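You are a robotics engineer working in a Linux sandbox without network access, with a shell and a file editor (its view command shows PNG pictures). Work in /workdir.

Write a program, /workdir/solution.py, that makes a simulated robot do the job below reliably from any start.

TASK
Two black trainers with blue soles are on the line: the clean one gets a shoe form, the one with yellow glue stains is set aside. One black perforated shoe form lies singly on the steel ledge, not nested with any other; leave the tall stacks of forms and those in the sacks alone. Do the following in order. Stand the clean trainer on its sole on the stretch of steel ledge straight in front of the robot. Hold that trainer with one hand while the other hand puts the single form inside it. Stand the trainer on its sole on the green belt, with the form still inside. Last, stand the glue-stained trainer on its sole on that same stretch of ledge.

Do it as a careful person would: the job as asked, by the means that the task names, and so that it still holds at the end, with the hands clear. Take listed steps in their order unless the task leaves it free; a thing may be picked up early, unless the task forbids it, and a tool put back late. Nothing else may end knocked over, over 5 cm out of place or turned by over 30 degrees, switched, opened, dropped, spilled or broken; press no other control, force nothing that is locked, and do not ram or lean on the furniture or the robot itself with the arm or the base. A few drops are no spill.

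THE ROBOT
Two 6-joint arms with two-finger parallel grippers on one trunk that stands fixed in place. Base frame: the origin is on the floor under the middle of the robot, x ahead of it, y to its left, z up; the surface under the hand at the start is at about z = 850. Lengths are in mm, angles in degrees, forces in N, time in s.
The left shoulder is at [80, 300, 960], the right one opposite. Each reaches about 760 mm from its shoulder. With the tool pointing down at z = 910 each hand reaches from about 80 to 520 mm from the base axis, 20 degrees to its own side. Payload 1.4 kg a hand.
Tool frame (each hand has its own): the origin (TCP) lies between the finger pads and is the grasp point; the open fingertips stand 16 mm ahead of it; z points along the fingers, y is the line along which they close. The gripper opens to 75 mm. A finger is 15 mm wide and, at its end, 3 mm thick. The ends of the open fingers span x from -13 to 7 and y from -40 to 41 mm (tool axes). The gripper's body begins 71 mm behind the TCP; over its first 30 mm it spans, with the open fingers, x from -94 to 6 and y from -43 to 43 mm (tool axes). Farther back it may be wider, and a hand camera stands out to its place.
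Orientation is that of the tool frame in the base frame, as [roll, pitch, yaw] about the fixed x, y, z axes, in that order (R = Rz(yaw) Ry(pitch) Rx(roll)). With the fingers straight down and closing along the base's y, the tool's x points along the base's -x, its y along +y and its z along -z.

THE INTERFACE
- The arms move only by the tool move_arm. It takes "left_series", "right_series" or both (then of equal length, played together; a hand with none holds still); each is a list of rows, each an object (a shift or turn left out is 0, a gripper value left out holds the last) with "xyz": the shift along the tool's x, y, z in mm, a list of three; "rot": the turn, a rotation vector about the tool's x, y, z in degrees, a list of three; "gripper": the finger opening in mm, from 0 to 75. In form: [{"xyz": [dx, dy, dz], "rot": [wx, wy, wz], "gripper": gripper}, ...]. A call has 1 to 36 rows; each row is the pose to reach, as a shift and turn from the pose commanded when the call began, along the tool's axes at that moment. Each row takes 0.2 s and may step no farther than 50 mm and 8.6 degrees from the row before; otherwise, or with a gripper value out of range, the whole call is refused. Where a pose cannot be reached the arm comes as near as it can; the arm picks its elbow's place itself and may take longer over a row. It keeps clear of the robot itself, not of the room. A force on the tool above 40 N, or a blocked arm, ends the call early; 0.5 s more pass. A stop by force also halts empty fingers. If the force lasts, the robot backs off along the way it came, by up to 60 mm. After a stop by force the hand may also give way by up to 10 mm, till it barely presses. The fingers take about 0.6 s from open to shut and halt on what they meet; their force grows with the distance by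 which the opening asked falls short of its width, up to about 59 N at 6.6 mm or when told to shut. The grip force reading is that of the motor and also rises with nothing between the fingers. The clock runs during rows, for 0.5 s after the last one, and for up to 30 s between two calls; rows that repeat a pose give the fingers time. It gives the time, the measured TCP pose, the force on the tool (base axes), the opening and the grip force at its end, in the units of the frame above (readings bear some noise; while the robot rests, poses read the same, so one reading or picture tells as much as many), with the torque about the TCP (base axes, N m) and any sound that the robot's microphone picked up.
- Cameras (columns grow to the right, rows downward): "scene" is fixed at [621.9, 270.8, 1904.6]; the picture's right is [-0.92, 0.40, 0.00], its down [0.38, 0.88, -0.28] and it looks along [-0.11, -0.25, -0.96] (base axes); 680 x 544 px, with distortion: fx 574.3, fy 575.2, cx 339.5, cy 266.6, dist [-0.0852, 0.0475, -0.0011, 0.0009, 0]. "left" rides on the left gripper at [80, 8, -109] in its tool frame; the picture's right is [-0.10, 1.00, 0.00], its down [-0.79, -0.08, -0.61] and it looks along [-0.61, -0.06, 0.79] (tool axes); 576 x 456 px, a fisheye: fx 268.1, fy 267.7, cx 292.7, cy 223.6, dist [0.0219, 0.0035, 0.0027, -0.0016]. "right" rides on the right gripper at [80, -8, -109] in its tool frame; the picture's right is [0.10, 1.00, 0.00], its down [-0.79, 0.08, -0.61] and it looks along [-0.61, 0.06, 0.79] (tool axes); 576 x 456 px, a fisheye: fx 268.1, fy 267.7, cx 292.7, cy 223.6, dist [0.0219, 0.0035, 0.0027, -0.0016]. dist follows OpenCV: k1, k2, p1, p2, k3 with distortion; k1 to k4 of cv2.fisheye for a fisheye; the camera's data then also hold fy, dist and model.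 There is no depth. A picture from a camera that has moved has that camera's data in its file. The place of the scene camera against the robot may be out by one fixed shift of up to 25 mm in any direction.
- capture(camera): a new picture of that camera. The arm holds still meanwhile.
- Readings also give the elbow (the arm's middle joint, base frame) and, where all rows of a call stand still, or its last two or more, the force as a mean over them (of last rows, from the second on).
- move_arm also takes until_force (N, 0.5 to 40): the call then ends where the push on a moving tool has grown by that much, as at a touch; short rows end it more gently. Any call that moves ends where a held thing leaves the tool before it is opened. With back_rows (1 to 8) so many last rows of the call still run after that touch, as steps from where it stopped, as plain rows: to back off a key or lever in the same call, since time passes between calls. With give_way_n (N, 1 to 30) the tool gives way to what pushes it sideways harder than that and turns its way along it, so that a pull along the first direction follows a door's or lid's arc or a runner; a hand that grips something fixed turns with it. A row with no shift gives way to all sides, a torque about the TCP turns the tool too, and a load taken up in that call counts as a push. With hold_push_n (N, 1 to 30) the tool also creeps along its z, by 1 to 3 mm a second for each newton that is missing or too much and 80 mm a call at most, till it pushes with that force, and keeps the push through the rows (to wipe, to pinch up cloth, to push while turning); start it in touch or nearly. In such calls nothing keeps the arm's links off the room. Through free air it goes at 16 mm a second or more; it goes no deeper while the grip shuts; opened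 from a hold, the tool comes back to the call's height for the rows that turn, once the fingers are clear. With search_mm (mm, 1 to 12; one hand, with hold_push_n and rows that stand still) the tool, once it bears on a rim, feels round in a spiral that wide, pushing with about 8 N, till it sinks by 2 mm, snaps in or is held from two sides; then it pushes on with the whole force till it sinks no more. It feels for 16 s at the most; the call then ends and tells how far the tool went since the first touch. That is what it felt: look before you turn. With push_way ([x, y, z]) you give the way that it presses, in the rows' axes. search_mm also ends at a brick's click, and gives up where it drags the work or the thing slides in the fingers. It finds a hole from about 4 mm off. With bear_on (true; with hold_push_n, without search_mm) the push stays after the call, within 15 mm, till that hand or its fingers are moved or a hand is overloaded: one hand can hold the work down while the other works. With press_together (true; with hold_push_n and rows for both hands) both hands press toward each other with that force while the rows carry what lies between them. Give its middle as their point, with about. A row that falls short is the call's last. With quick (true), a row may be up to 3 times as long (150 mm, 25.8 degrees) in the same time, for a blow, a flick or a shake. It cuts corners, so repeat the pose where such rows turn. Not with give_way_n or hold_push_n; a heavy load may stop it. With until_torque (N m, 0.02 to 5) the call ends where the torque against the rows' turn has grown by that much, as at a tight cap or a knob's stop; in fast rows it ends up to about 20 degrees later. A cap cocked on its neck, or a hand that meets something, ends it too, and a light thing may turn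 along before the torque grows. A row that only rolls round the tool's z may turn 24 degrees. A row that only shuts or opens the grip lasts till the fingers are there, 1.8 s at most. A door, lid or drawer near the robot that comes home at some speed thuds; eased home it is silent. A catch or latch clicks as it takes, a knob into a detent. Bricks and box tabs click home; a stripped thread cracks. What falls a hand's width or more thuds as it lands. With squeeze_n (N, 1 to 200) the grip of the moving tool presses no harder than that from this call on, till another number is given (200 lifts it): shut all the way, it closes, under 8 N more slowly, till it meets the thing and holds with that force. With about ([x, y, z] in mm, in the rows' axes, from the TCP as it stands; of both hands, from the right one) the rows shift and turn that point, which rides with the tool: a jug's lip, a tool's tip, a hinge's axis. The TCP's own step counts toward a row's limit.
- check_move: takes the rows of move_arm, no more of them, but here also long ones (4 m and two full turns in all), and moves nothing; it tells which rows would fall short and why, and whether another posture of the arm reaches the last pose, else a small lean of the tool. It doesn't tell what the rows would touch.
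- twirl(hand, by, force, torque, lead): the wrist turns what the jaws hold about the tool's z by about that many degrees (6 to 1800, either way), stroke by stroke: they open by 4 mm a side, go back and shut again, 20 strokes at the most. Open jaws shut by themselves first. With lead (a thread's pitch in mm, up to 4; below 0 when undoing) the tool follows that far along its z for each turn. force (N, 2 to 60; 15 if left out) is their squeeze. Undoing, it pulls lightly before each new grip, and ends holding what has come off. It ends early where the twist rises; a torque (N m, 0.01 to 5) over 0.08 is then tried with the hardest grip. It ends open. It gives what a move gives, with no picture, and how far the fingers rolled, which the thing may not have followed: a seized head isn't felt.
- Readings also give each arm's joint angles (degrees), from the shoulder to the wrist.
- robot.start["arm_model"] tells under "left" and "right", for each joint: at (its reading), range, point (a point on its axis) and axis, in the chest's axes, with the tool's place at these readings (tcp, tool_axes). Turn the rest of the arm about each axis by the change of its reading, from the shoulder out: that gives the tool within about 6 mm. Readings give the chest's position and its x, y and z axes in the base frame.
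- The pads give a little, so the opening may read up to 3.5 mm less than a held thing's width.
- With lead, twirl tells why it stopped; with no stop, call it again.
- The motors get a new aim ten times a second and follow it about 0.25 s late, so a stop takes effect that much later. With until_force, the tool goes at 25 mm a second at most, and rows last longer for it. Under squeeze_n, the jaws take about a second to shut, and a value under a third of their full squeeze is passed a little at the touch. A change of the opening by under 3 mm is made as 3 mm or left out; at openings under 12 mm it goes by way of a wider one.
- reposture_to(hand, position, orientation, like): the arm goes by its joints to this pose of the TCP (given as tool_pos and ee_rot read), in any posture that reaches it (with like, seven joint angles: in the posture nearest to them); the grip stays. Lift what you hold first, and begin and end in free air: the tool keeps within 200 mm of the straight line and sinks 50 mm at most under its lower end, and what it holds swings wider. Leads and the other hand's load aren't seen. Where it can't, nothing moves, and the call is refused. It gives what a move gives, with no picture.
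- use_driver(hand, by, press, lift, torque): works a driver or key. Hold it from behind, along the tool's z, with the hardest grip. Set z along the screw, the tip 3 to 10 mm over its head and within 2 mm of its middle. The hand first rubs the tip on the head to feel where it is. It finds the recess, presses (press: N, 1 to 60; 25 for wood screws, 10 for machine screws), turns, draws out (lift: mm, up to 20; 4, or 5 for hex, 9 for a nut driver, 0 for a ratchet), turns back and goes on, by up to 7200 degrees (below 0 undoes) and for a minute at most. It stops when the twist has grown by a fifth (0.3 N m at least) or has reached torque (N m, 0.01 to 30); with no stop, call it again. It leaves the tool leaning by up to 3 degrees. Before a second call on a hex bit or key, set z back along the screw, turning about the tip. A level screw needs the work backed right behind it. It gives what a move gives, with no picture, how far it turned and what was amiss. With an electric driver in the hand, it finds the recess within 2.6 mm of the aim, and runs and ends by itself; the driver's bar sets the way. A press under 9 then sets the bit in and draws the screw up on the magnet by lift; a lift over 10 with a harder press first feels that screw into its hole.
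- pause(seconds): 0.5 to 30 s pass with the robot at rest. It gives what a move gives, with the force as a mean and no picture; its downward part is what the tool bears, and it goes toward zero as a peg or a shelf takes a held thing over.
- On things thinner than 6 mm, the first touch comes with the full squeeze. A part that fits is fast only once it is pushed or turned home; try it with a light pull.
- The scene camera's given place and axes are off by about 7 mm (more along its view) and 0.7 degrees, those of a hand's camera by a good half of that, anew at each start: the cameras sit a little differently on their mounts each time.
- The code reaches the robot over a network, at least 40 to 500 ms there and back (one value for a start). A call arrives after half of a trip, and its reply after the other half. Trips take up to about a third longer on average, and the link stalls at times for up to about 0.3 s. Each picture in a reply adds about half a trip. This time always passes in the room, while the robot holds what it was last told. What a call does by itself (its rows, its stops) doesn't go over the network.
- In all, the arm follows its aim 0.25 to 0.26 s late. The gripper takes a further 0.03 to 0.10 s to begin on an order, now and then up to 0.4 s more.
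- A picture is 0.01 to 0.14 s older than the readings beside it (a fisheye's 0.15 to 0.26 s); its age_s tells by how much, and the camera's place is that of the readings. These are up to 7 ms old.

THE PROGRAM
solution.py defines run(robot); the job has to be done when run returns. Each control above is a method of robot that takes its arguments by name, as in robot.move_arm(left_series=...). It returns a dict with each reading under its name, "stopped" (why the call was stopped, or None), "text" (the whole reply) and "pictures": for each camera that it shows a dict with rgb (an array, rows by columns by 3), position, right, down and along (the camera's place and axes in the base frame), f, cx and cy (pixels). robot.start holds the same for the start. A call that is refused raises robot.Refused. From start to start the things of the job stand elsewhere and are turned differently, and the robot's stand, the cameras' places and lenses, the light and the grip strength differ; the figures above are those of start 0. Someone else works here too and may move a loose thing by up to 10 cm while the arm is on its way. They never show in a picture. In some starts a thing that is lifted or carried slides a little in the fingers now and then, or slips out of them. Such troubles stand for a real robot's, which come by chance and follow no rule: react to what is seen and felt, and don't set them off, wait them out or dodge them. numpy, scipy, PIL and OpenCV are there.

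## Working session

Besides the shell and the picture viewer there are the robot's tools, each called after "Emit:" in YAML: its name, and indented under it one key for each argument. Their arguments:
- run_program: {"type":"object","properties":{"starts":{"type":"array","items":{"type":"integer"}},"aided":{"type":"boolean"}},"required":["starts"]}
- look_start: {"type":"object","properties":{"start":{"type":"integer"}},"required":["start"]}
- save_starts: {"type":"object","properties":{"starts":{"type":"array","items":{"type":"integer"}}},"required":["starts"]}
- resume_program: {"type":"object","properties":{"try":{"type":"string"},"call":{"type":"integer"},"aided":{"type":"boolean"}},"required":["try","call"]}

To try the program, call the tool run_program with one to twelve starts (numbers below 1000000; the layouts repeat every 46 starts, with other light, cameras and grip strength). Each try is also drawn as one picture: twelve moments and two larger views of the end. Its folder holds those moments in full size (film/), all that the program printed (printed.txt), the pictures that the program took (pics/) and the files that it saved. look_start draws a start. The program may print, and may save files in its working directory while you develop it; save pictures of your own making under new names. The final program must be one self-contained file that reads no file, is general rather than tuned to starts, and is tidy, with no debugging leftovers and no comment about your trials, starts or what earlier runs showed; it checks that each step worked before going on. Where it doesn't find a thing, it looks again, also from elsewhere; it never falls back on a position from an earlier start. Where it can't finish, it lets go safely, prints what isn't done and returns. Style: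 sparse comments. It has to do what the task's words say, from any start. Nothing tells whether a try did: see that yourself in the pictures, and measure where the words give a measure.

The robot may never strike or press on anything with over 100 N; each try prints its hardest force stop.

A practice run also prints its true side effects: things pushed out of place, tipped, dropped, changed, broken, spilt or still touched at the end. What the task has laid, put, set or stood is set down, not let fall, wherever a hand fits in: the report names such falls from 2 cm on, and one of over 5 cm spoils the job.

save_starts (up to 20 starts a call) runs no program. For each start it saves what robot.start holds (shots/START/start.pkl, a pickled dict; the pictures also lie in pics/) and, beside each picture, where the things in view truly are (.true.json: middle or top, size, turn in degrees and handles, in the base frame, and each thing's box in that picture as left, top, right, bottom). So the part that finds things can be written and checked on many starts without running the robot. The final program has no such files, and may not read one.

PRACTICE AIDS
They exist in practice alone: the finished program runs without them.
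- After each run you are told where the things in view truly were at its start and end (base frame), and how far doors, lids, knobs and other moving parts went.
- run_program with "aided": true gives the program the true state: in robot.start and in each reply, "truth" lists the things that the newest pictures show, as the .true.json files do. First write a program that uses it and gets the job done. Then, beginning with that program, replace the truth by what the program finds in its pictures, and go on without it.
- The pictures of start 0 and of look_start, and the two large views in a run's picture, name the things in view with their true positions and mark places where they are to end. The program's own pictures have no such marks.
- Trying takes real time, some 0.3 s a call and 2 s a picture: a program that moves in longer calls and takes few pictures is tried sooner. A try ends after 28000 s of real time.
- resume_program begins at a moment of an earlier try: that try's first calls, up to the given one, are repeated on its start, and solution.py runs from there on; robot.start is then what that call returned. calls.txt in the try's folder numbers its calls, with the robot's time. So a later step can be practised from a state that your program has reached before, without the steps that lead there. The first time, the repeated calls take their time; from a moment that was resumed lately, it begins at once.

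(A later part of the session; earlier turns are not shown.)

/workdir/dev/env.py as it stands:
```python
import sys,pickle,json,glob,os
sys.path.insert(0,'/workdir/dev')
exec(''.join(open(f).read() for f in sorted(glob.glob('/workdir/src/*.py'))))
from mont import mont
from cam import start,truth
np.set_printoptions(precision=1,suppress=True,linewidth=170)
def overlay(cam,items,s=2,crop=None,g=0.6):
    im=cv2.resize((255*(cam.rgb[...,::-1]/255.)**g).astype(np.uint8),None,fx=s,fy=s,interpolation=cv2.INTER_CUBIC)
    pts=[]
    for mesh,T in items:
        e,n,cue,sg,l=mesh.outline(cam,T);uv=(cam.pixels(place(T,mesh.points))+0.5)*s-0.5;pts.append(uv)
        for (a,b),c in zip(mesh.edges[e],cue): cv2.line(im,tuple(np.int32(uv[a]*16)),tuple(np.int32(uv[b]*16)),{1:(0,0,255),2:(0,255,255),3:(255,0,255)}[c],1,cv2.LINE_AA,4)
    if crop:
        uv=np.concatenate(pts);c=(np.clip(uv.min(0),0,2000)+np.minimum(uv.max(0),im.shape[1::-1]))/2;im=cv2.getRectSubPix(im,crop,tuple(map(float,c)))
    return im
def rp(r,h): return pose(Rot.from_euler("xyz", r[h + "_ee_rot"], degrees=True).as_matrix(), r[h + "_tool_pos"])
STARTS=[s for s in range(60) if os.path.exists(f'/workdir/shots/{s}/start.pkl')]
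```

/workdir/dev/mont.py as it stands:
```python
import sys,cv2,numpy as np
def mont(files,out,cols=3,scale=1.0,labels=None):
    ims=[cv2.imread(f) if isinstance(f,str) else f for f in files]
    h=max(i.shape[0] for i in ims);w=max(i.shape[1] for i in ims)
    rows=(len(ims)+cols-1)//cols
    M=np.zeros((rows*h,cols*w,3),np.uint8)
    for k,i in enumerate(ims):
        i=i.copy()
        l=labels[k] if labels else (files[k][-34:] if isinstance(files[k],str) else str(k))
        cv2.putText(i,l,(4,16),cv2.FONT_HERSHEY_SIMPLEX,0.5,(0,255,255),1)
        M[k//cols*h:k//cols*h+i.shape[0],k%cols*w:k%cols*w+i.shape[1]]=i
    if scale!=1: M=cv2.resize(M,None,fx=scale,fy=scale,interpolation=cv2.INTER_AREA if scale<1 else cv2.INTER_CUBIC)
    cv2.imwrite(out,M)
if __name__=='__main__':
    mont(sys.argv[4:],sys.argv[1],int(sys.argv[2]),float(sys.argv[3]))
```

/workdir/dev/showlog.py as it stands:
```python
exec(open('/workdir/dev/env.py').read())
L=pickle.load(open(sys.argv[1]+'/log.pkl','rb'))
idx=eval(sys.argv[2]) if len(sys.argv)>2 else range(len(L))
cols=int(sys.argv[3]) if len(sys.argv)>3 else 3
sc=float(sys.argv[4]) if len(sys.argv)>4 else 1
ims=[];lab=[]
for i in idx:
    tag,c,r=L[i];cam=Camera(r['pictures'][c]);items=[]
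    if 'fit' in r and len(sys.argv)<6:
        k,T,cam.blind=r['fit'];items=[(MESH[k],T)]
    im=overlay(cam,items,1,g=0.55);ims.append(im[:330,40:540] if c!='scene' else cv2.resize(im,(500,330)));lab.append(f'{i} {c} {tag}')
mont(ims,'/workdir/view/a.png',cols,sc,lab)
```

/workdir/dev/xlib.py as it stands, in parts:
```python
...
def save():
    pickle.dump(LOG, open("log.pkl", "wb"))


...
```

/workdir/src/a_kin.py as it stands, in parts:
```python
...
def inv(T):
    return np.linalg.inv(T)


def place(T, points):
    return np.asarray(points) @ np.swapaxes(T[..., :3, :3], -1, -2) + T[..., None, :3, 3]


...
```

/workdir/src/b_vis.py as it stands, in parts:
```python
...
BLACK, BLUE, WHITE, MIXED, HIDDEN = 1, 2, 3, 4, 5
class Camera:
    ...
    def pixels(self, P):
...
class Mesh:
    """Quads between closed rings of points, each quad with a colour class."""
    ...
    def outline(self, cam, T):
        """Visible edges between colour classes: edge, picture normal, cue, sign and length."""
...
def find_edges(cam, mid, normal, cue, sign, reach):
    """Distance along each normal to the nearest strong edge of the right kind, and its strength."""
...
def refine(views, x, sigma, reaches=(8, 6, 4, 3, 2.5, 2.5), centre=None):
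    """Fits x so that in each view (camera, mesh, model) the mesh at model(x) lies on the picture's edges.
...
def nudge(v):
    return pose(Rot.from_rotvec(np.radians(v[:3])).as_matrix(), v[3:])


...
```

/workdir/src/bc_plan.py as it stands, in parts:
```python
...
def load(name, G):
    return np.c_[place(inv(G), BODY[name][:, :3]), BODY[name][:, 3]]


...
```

```bash
cd /workdir; for s in 23 30; do dev/lg 020_start$s "SNAP insert" | grep -v "^.* \(lift\|under\) " ; dev/lg 020_start$s | grep -B6 -A4 SETBACK; echo; done; dev/lg 020_start20 | grep -B6 -A4 SETBACK
```

```text
 209 146 SNAP insert
 212 149 TRUE form in -4 7 174 h-88 t35 z971
 212 149 look#28 clean 0.56 [-0.5 0.4 -2.6 0.2 -3.4 5.7 1.9] tcp [-35.6 5.7 189.5] lead [-2 2 3]
 215 152 TRUE form in -50 4 163 h-83 t48 z952
 215 152 look#29 clean 0.90 [-2.1 1.1 0.7 -5.9 -4.2 10.8 -2.1] tcp [-67.6 2.1 178.2] lead [-3 1 4]
 219 157 TRUE form in -64 -1 121 h-88 t48 z911
 219 157 look#30 clean 0.76 [-2.4 1.3 0.7 -7.4 0.1 -1.3 -0 ] tcp [-82.3 -0.9 135.4] lead [3 0 0]
 224 162 TRUE form in -60 0 99 h-88 t44 z891
 224 162 look#31 clean 0.70 [-2.7 1.3 0.6 -6.7 0.1 -0.6 0.1] tcp [-79.7 -0 111.4] lead [3 -2 -18]
 227 167 TRUE form in -56 -0 96 h-87 t44 z888
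 227 167 look#32 clean 0.61 [-2.6 1.9 0.7 -7.3 0 -1.3 -0.1] tcp [-75.3 -0.1 108.1] lead [3 -9 -14]
 229 169 TRUE clean 381 -64 905 h-89 t0 z850 | form in -55 -1 96 h-86 t45 z888
 230 171 TRUE form in -46 3 106 h-88 t37 z903 | c.ngue 18.2
 231 173 TRUE clean 382 -64 905 h-89 t0 z850 | form in -45 4 118 h-88 t32 z919 | c.ngue 29.3
 232 175 TRUE form in -41 3 130 h-88 t30 z932 | c.ngue 43
 233 177 TRUE form in -41 3 120 h-88 t30 z922 | c.ngue 36.8
 234 179 TRUE form in -31 -0 110 h-88 t31 z910
 236 181 TRUE form in -11 0 95 h-88 t37 z891 | c.ngue 50.1
 237 183 TRUE form in -3 1 89 h-87 t40 z884 | c.ngue 60
 238 184 open r lead [0 -1 2] F [5 2 1] gap 75.0
 238 185 TRUE form in -31 -1 42 h-86 t0 z872 | c.ngue -12.9
 240 186 back r lead [1 -0 8] F [-1 1 -2] gap 75.0
 240 187 letgo l lead [0 2 -4] F [-0 -0 2] gap 13.8
 253 195 TRUE form in -31 -1 41 h-86 t0 z872
 253 195 world clean 389,-64,-89 | stained 657,-134,-120
 54 38 letgo l lead [-2 2 -10] F [-0 0 3] gap 68.3
 65 45 TRUE form 396 -153 869 h135 t0 z850
 65 45 world form 403,-154,134 | clean 673,141,16 | stained 657,-134,-120
 65 45 SNAP move
 65 45 MOVE form right form180/80 461,-270,-165 1.9
 75 49 TRUE form 457 -84 869 h133 t0 z850
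 75 49 SETBACK the form is not where it was
 75 49 look#8 form 0.00 [-0.1 0.1 0.1 -0.1 1.3 0.6 -0.1] tcp [-4 2.4 73.4] lead [2 -1 -1]
 75 49 taken r lead [2 -1 -1] F [-3 -2 -1] gap 75.0
 80 52 world form 465,-85,132 | clean 673,141,16 | stained 657,-134,-120
 80 52 SNAP move

 259 172 SNAP insert
 261 175 TRUE clean 403 -66 905 h-89 t0 z850 | form in -18 4 171 h-88 t35 z969
 261 175 look#33 clean 0.93 [-0.5 -1.4 0.8 -7.3 -3.2 15 -0.4] tcp [-25.9 5.3 179.1] lead [-2 2 5]
 265 178 TRUE form in -73 1 170 h-90 t48 z960
 265 178 look#34 clean 0.87 [1 -2.3 -0 -6.6 -0.6 -2.7 0.6] tcp [-80.3 2.3 184.7] lead [-2 1 6]
 269 182 TRUE form in -73 -1 121 h-88 t46 z912
 269 182 look#35 clean 0.73 [-1.5 -1.7 0.9 -7.5 -1.1 -1.7 -0.5] tcp [-82.5 0.2 133.1] lead [1 -0 -6]
 274 187 TRUE form in -70 -1 107 h-89 t47 z898
 274 187 look#36 clean 0.63 [-1.3 -1.3 1 -7.5 0.2 0.2 -0.1] tcp [-78.6 0.6 119.2] lead [2 -6 -27]
 278 192 TRUE form in -67 -2 105 h-88 t47 z896
 278 192 look#37 clean 0.52 [-0.6 -1.2 0.9 -7.8 1.2 -0.9 0 ] tcp [-75 -0.1 116.7] lead [0 -13 -23]
 279 194 TRUE clean 401 -68 905 h-89 t0 z850 | form in -57 -1 98 h-88 t42 z891
 280 196 TRUE form in -61 -1 111 h-87 t36 z909 | c.ngue -1.5
 282 198 TRUE form in -60 0 123 h-88 t31 z924 | c.ngue 16.4
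 283 200 TRUE form in -52 2 133 h-88 t27 z937 | c.ngue 35
 284 202 TRUE form in -50 -0 118 h-88 t27 z922 | c.ngue 27.5
 285 204 TRUE form in -40 1 111 h-89 t28 z914 | c.ngue 30.2
 287 206 TRUE form in -20 -1 98 h-88 t34 z896 | c.ngue 41.3
 288 208 TRUE form in -7 0 88 h-88 t36 z885 | c.ngue 48.8
 290 209 open r lead [1 -1 5] F [4 2 1] gap 75.1
 290 210 TRUE form in -33 -1 41 h-87 t0 z872 | c.ngue -13
 292 211 back r lead [1 -0 8] F [1 0 -2] gap 75.1
 292 212 letgo l lead [-0 1 -4] F [-0 0 2] gap 13.8
 306 220 world clean 402,-69,-89 | stained 791,-154,-108
 55 37 letgo l lead [-3 0 -6] F [2 -1 2] gap 68.6
 67 44 TRUE form 401 90 869 h-135 t0 z850
 67 44 world form 404,90,-135 | clean 795,116,33 | stained 791,-154,-108
 67 44 SNAP move
 67 44 MOVE form right form180/65 458,-270,180 1.8
 78 48 TRUE form 365 141 869 h-138 t0 z850
 78 48 SETBACK the form is not where it was
 78 48 look#8 form 0.03 [0.6 2.4 0.1 -4.6 19.4 -9.5 -0.1] tcp [2.9 -19.2 71.3] lead [-1 -0 -4]
 78 48 taken r lead [-1 -0 -4] F [2 1 1] gap 75.1
 85 51 world form 368,141,-139 | clean 795,116,33 | stained 791,-154,-108
 85 51 SNAP move

 26 15 SNAP move
 26 15 MOVE form right form0/65 504,-230,90 1.9
 37 19 look#3 form 0.84 [2.2 -0.8 -0.4 3.9 -14.1 2.4 0.1] tcp [-20.9 -11.7 78.3] lead [2 2 -2]
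 43 24 look#4 form 0.80 [1.4 -0.4 0.1 3.6 2.1 -3.7 -0.3] tcp [-13.6 5 35 ] lead [2 0 3]
 46 28 look#5 form 0.81 [1.5 -0.3 -0.1 3.7 0.4 -0.6 0.2] tcp [-16.5 -0.7 40.5] lead [2 -1 4]
 51 32 look#6 form 0.62 [2 -0.8 -0.7 5 1.3 0.4 0.4] tcp [-18.6 2.7 21.4] lead [-0 -0 -1]
 54 36 SETBACK the form is not where it was
 54 36 look#7 form 0.52 [2.2 -1.6 -0.5 4.5 -0.1 0.8 -0.1] tcp [-17.7 2.4 20 ] lead [4 1 -7]
 54 36 taken r lead [4 1 -7] F [-5 -3 2] gap 74.9
 54 36 letgo r lead [4 1 -7] F [-5 -3 2] gap 74.9
 66 43 world form 472,-102,90 | clean 698,126,19 | stained 753,-119,14
```

```bash
cd /workdir; python dev/showlog.py runs/020_start17 "[3,5,7]" 3 1; cp view/a.png view/b.png; python dev/showlog.py runs/020_start20 "[3,6,7,28,30,38,39,40,41]" 3 1; python -c "
import cv2,numpy as np
cv2.imwrite('view/a.png',np.vstack([cv2.imread('view/b.png'),cv2.imread('view/a.png')]))"
```

```text
(no output)
```

View /workdir/view/a.png

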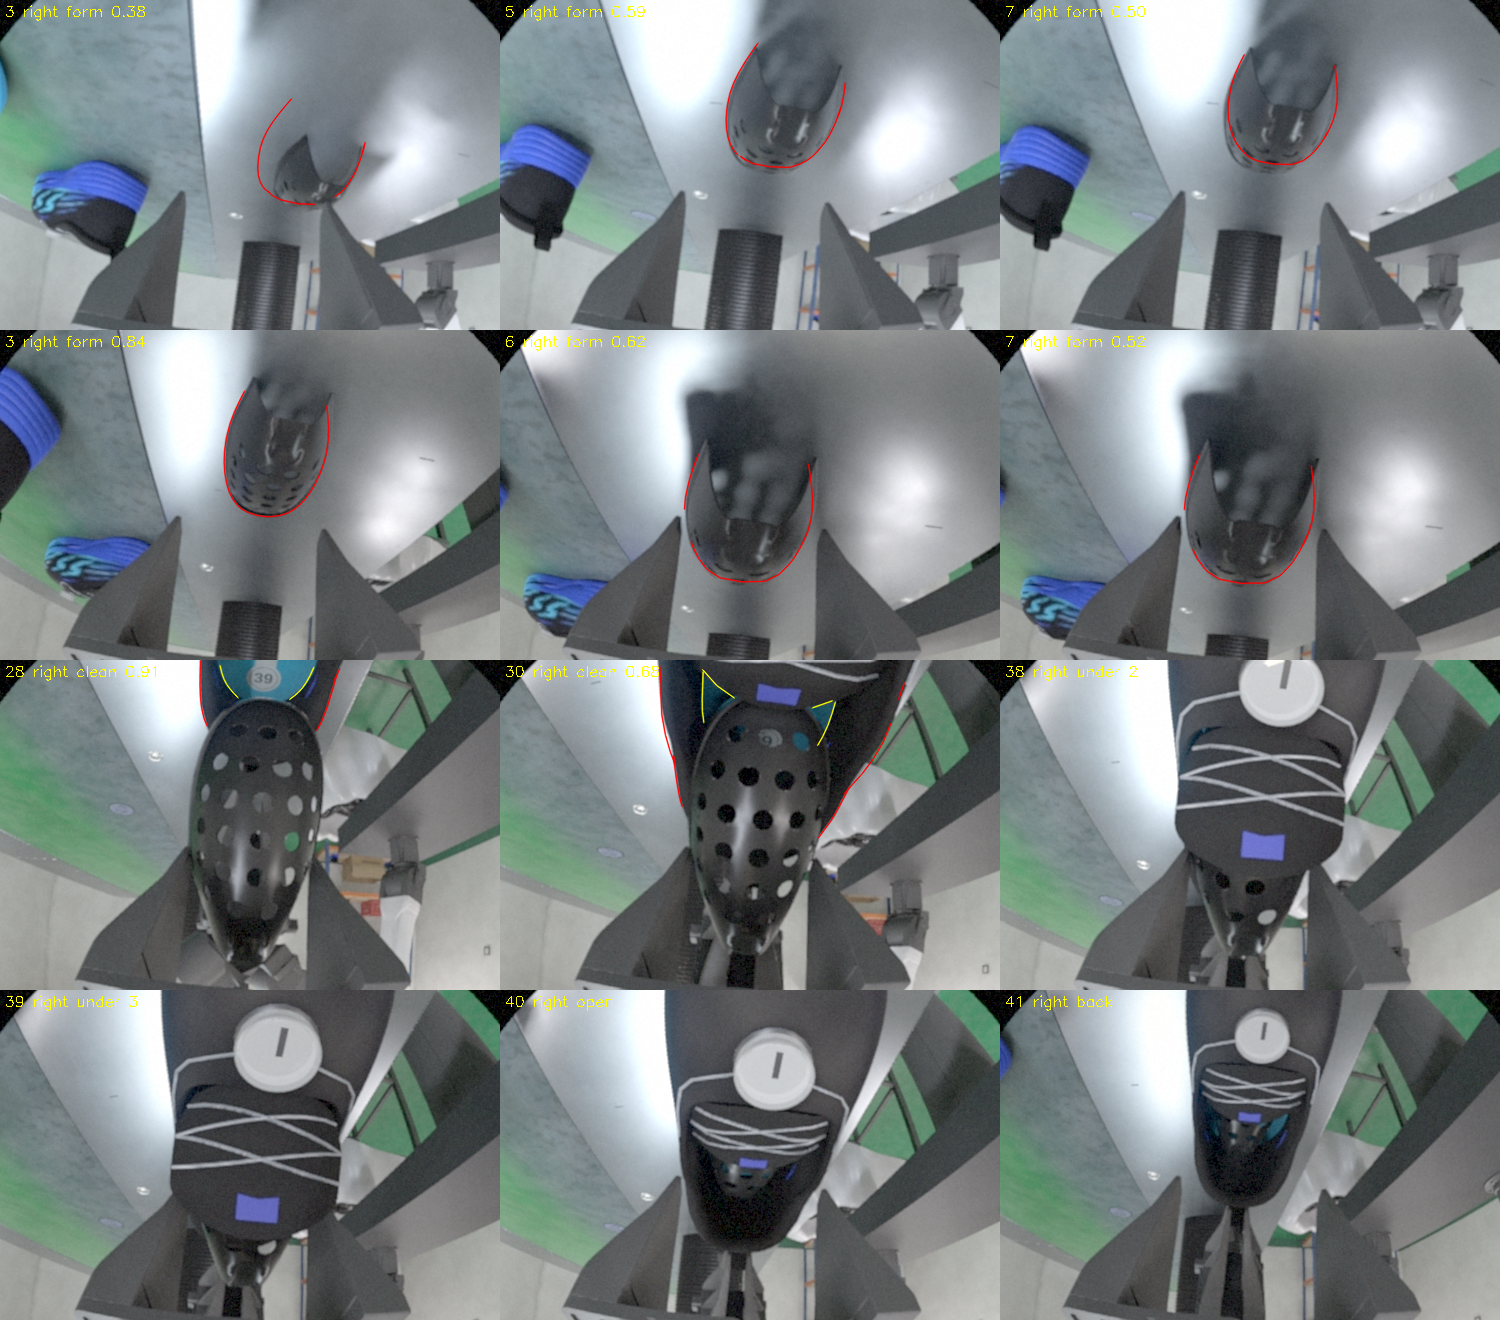

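```bash
cd /workdir; cat > dev/refit.py <<'E'
"""Joint refit of a mesh's shape parameters on logged hand pictures."""
exec(open('/workdir/dev/env.py').read())
def samples(names,runs,least):
    out=[]
    for run in runs:
        for i,(tag,c,r) in enumerate(pickle.load(open(run+'/log.pkl','rb'))):
            if 'fit' in r and r['fit'][0] in names and float(tag.split()[-1])>least:
                cam=Camera(r['pictures'][c]);cam.blind=r['fit'][2];out.append([cam,r['fit'][1],f'{run[5:]}#{i}'])
    return out
def refit(build,p0,sig,S,rounds=(4,3,2.5,2.5),ps=np.array([2,2,2,4,4,4.])):
    p=p0.copy();X=np.zeros((len(S),6))
    for reach in rounds:
        mesh=build(p);dP=np.array([(build(p+d).points-mesh.points)/0.02 for d in np.diag(sig)*0.02])
        A=np.eye(len(p));b=-(p-p0)/sig;sh=[]
        for k,(cam,T,_) in enumerate(S):
            model=lambda x:T@nudge(x)
            X[k],(s,)=refine([(cam,mesh,model)],X[k],ps,(reach,reach),np.zeros(6));sh.append(s)
            M=model(X[k]);e,n,cue,sg,l=mesh.outline(cam,M)
            if len(e)<12: continue
            P=mesh.points[mesh.edges[e]].mean(1);mid=cam.pixels(place(M,P));r,st=find_edges(cam,mid,n,cue,sg,reach)
            w=st*np.minimum(l,12)/12/(1+(r/(0.4*reach))**2)*0.3
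            Jx=np.stack([((cam.pixels(place(model(X[k]+d),P))-mid)*n).sum(1)/0.05 for d in np.eye(6)*0.05],1)
            Jp=np.stack([((cam.pixels(place(M,P+0.02*d[mesh.edges[e]].mean(1)))-mid)*n).sum(1)/0.02 for d in dP],1)
            Hx=np.linalg.inv(Jx.T*w@Jx+np.diag(ps**-2));C=Jp.T*w@Jx
            A+=Jp.T*w@Jp-C@Hx@C.T;b+=Jp.T@(w*r)-C@Hx@(Jx.T@(w*r)-X[k]/ps**2)
        print('shares mean %.3f min'%np.mean(sh),np.round(np.sort(sh)[:8]*100),flush=True)
        p=p+sig*np.linalg.solve(A,b)
    return p,X,np.array(sh)
E
cat > dev/t_form.py <<'E'
exec(open('/workdir/dev/refit.py').read())
S=samples(['form'],['runs/019_start42']+glob.glob('runs/020_*'),0.45);print(len(S))
xs=[-62.3, -50.0, -32.0, -12.0, 10.0, 32.0, 48.0, 58.0, 62.5]
def build(p):
    table=np.array([xs,np.r_[p[:8],0],p[8:17]]);sec=p[17:25].reshape(2,4);slant=p[25]
    x,w,h=CubicSpline(np.arange(9),table,axis=1)(np.arange(0,8.1,0.5))[:,:,None]
    y=np.r_[1,1,sec[0],0];z=np.r_[0,0.1,sec[1],1]
    y,z=np.r_[y,-y[-2::-1]],np.r_[z,z[-2::-1]]
    rings=np.stack(np.broadcast_arrays(x+slant*z*np.clip((-20-x)/42,0,1),w*y,h*z),-1)
    inner=(rings*[1,0.97,0.97])[:,::-1]
    label=np.full((len(rings)-1,rings.shape[1]),BLACK)
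    return Mesh([(np.concatenate([rings,inner],1)[::-1],BLACK)])
p0=np.r_[21.0, 25.5, 30.8, 33.7, 33.7, 30.5, 24.3, 15.4,37.5, 39.5, 38.3, 34.6, 28.3, 19.2, 9.8, 6.3, 3.3, .92,.78,.58,.33, .3,.55,.8,.95,0]
sig=np.r_[[1.5]*17,[.05]*8,4]
p,X,sh=refit(build,p0,sig,S,(5,4,4,3,3,2.5,2.5));np.set_printoptions(precision=2);print(repr(p));np.save('dev/form_p.npy',p)
m=build(p);o=np.r_[np.argsort(sh)[:6],np.argsort(sh)[[10,20,30]]]
mont([overlay(S[k][0],[(m,S[k][1]@nudge(X[k]))],2,(520,420),0.55) for k in o],'view/a.png',3,1,[f'{S[k][2]} {sh[k]:.2f}' for k in o])
E
timeout 500 python dev/t_form.py
```

```text
49
shares mean 0.796 min [31. 37. 38. 44. 47. 52. 52. 54.]
shares mean 0.812 min [30. 42. 43. 44. 49. 51. 52. 53.]
shares mean 0.815 min [32. 40. 41. 42. 47. 48. 48. 50.]
shares mean 0.817 min [31. 41. 45. 48. 50. 52. 52. 54.]
shares mean 0.808 min [28. 40. 42. 45. 48. 48. 49. 50.]
shares mean 0.806 min [33. 40. 46. 49. 50. 50. 50. 51.]
shares mean 0.808 min [32. 40. 46. 48. 48. 48. 49. 50.]
array([21.47, 25.66, 31.01, 33.91, 33.87, 30.99, 24.66, 15.96, 37.18, 39.09, 37.84, 34.13, 27.5 , 19.46, 10.92,  5.15,  2.4 ,  0.91,  0.77,  0.57,  0.38,  0.3 ,  0.58,
        0.84,  0.95, -0.73])
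```

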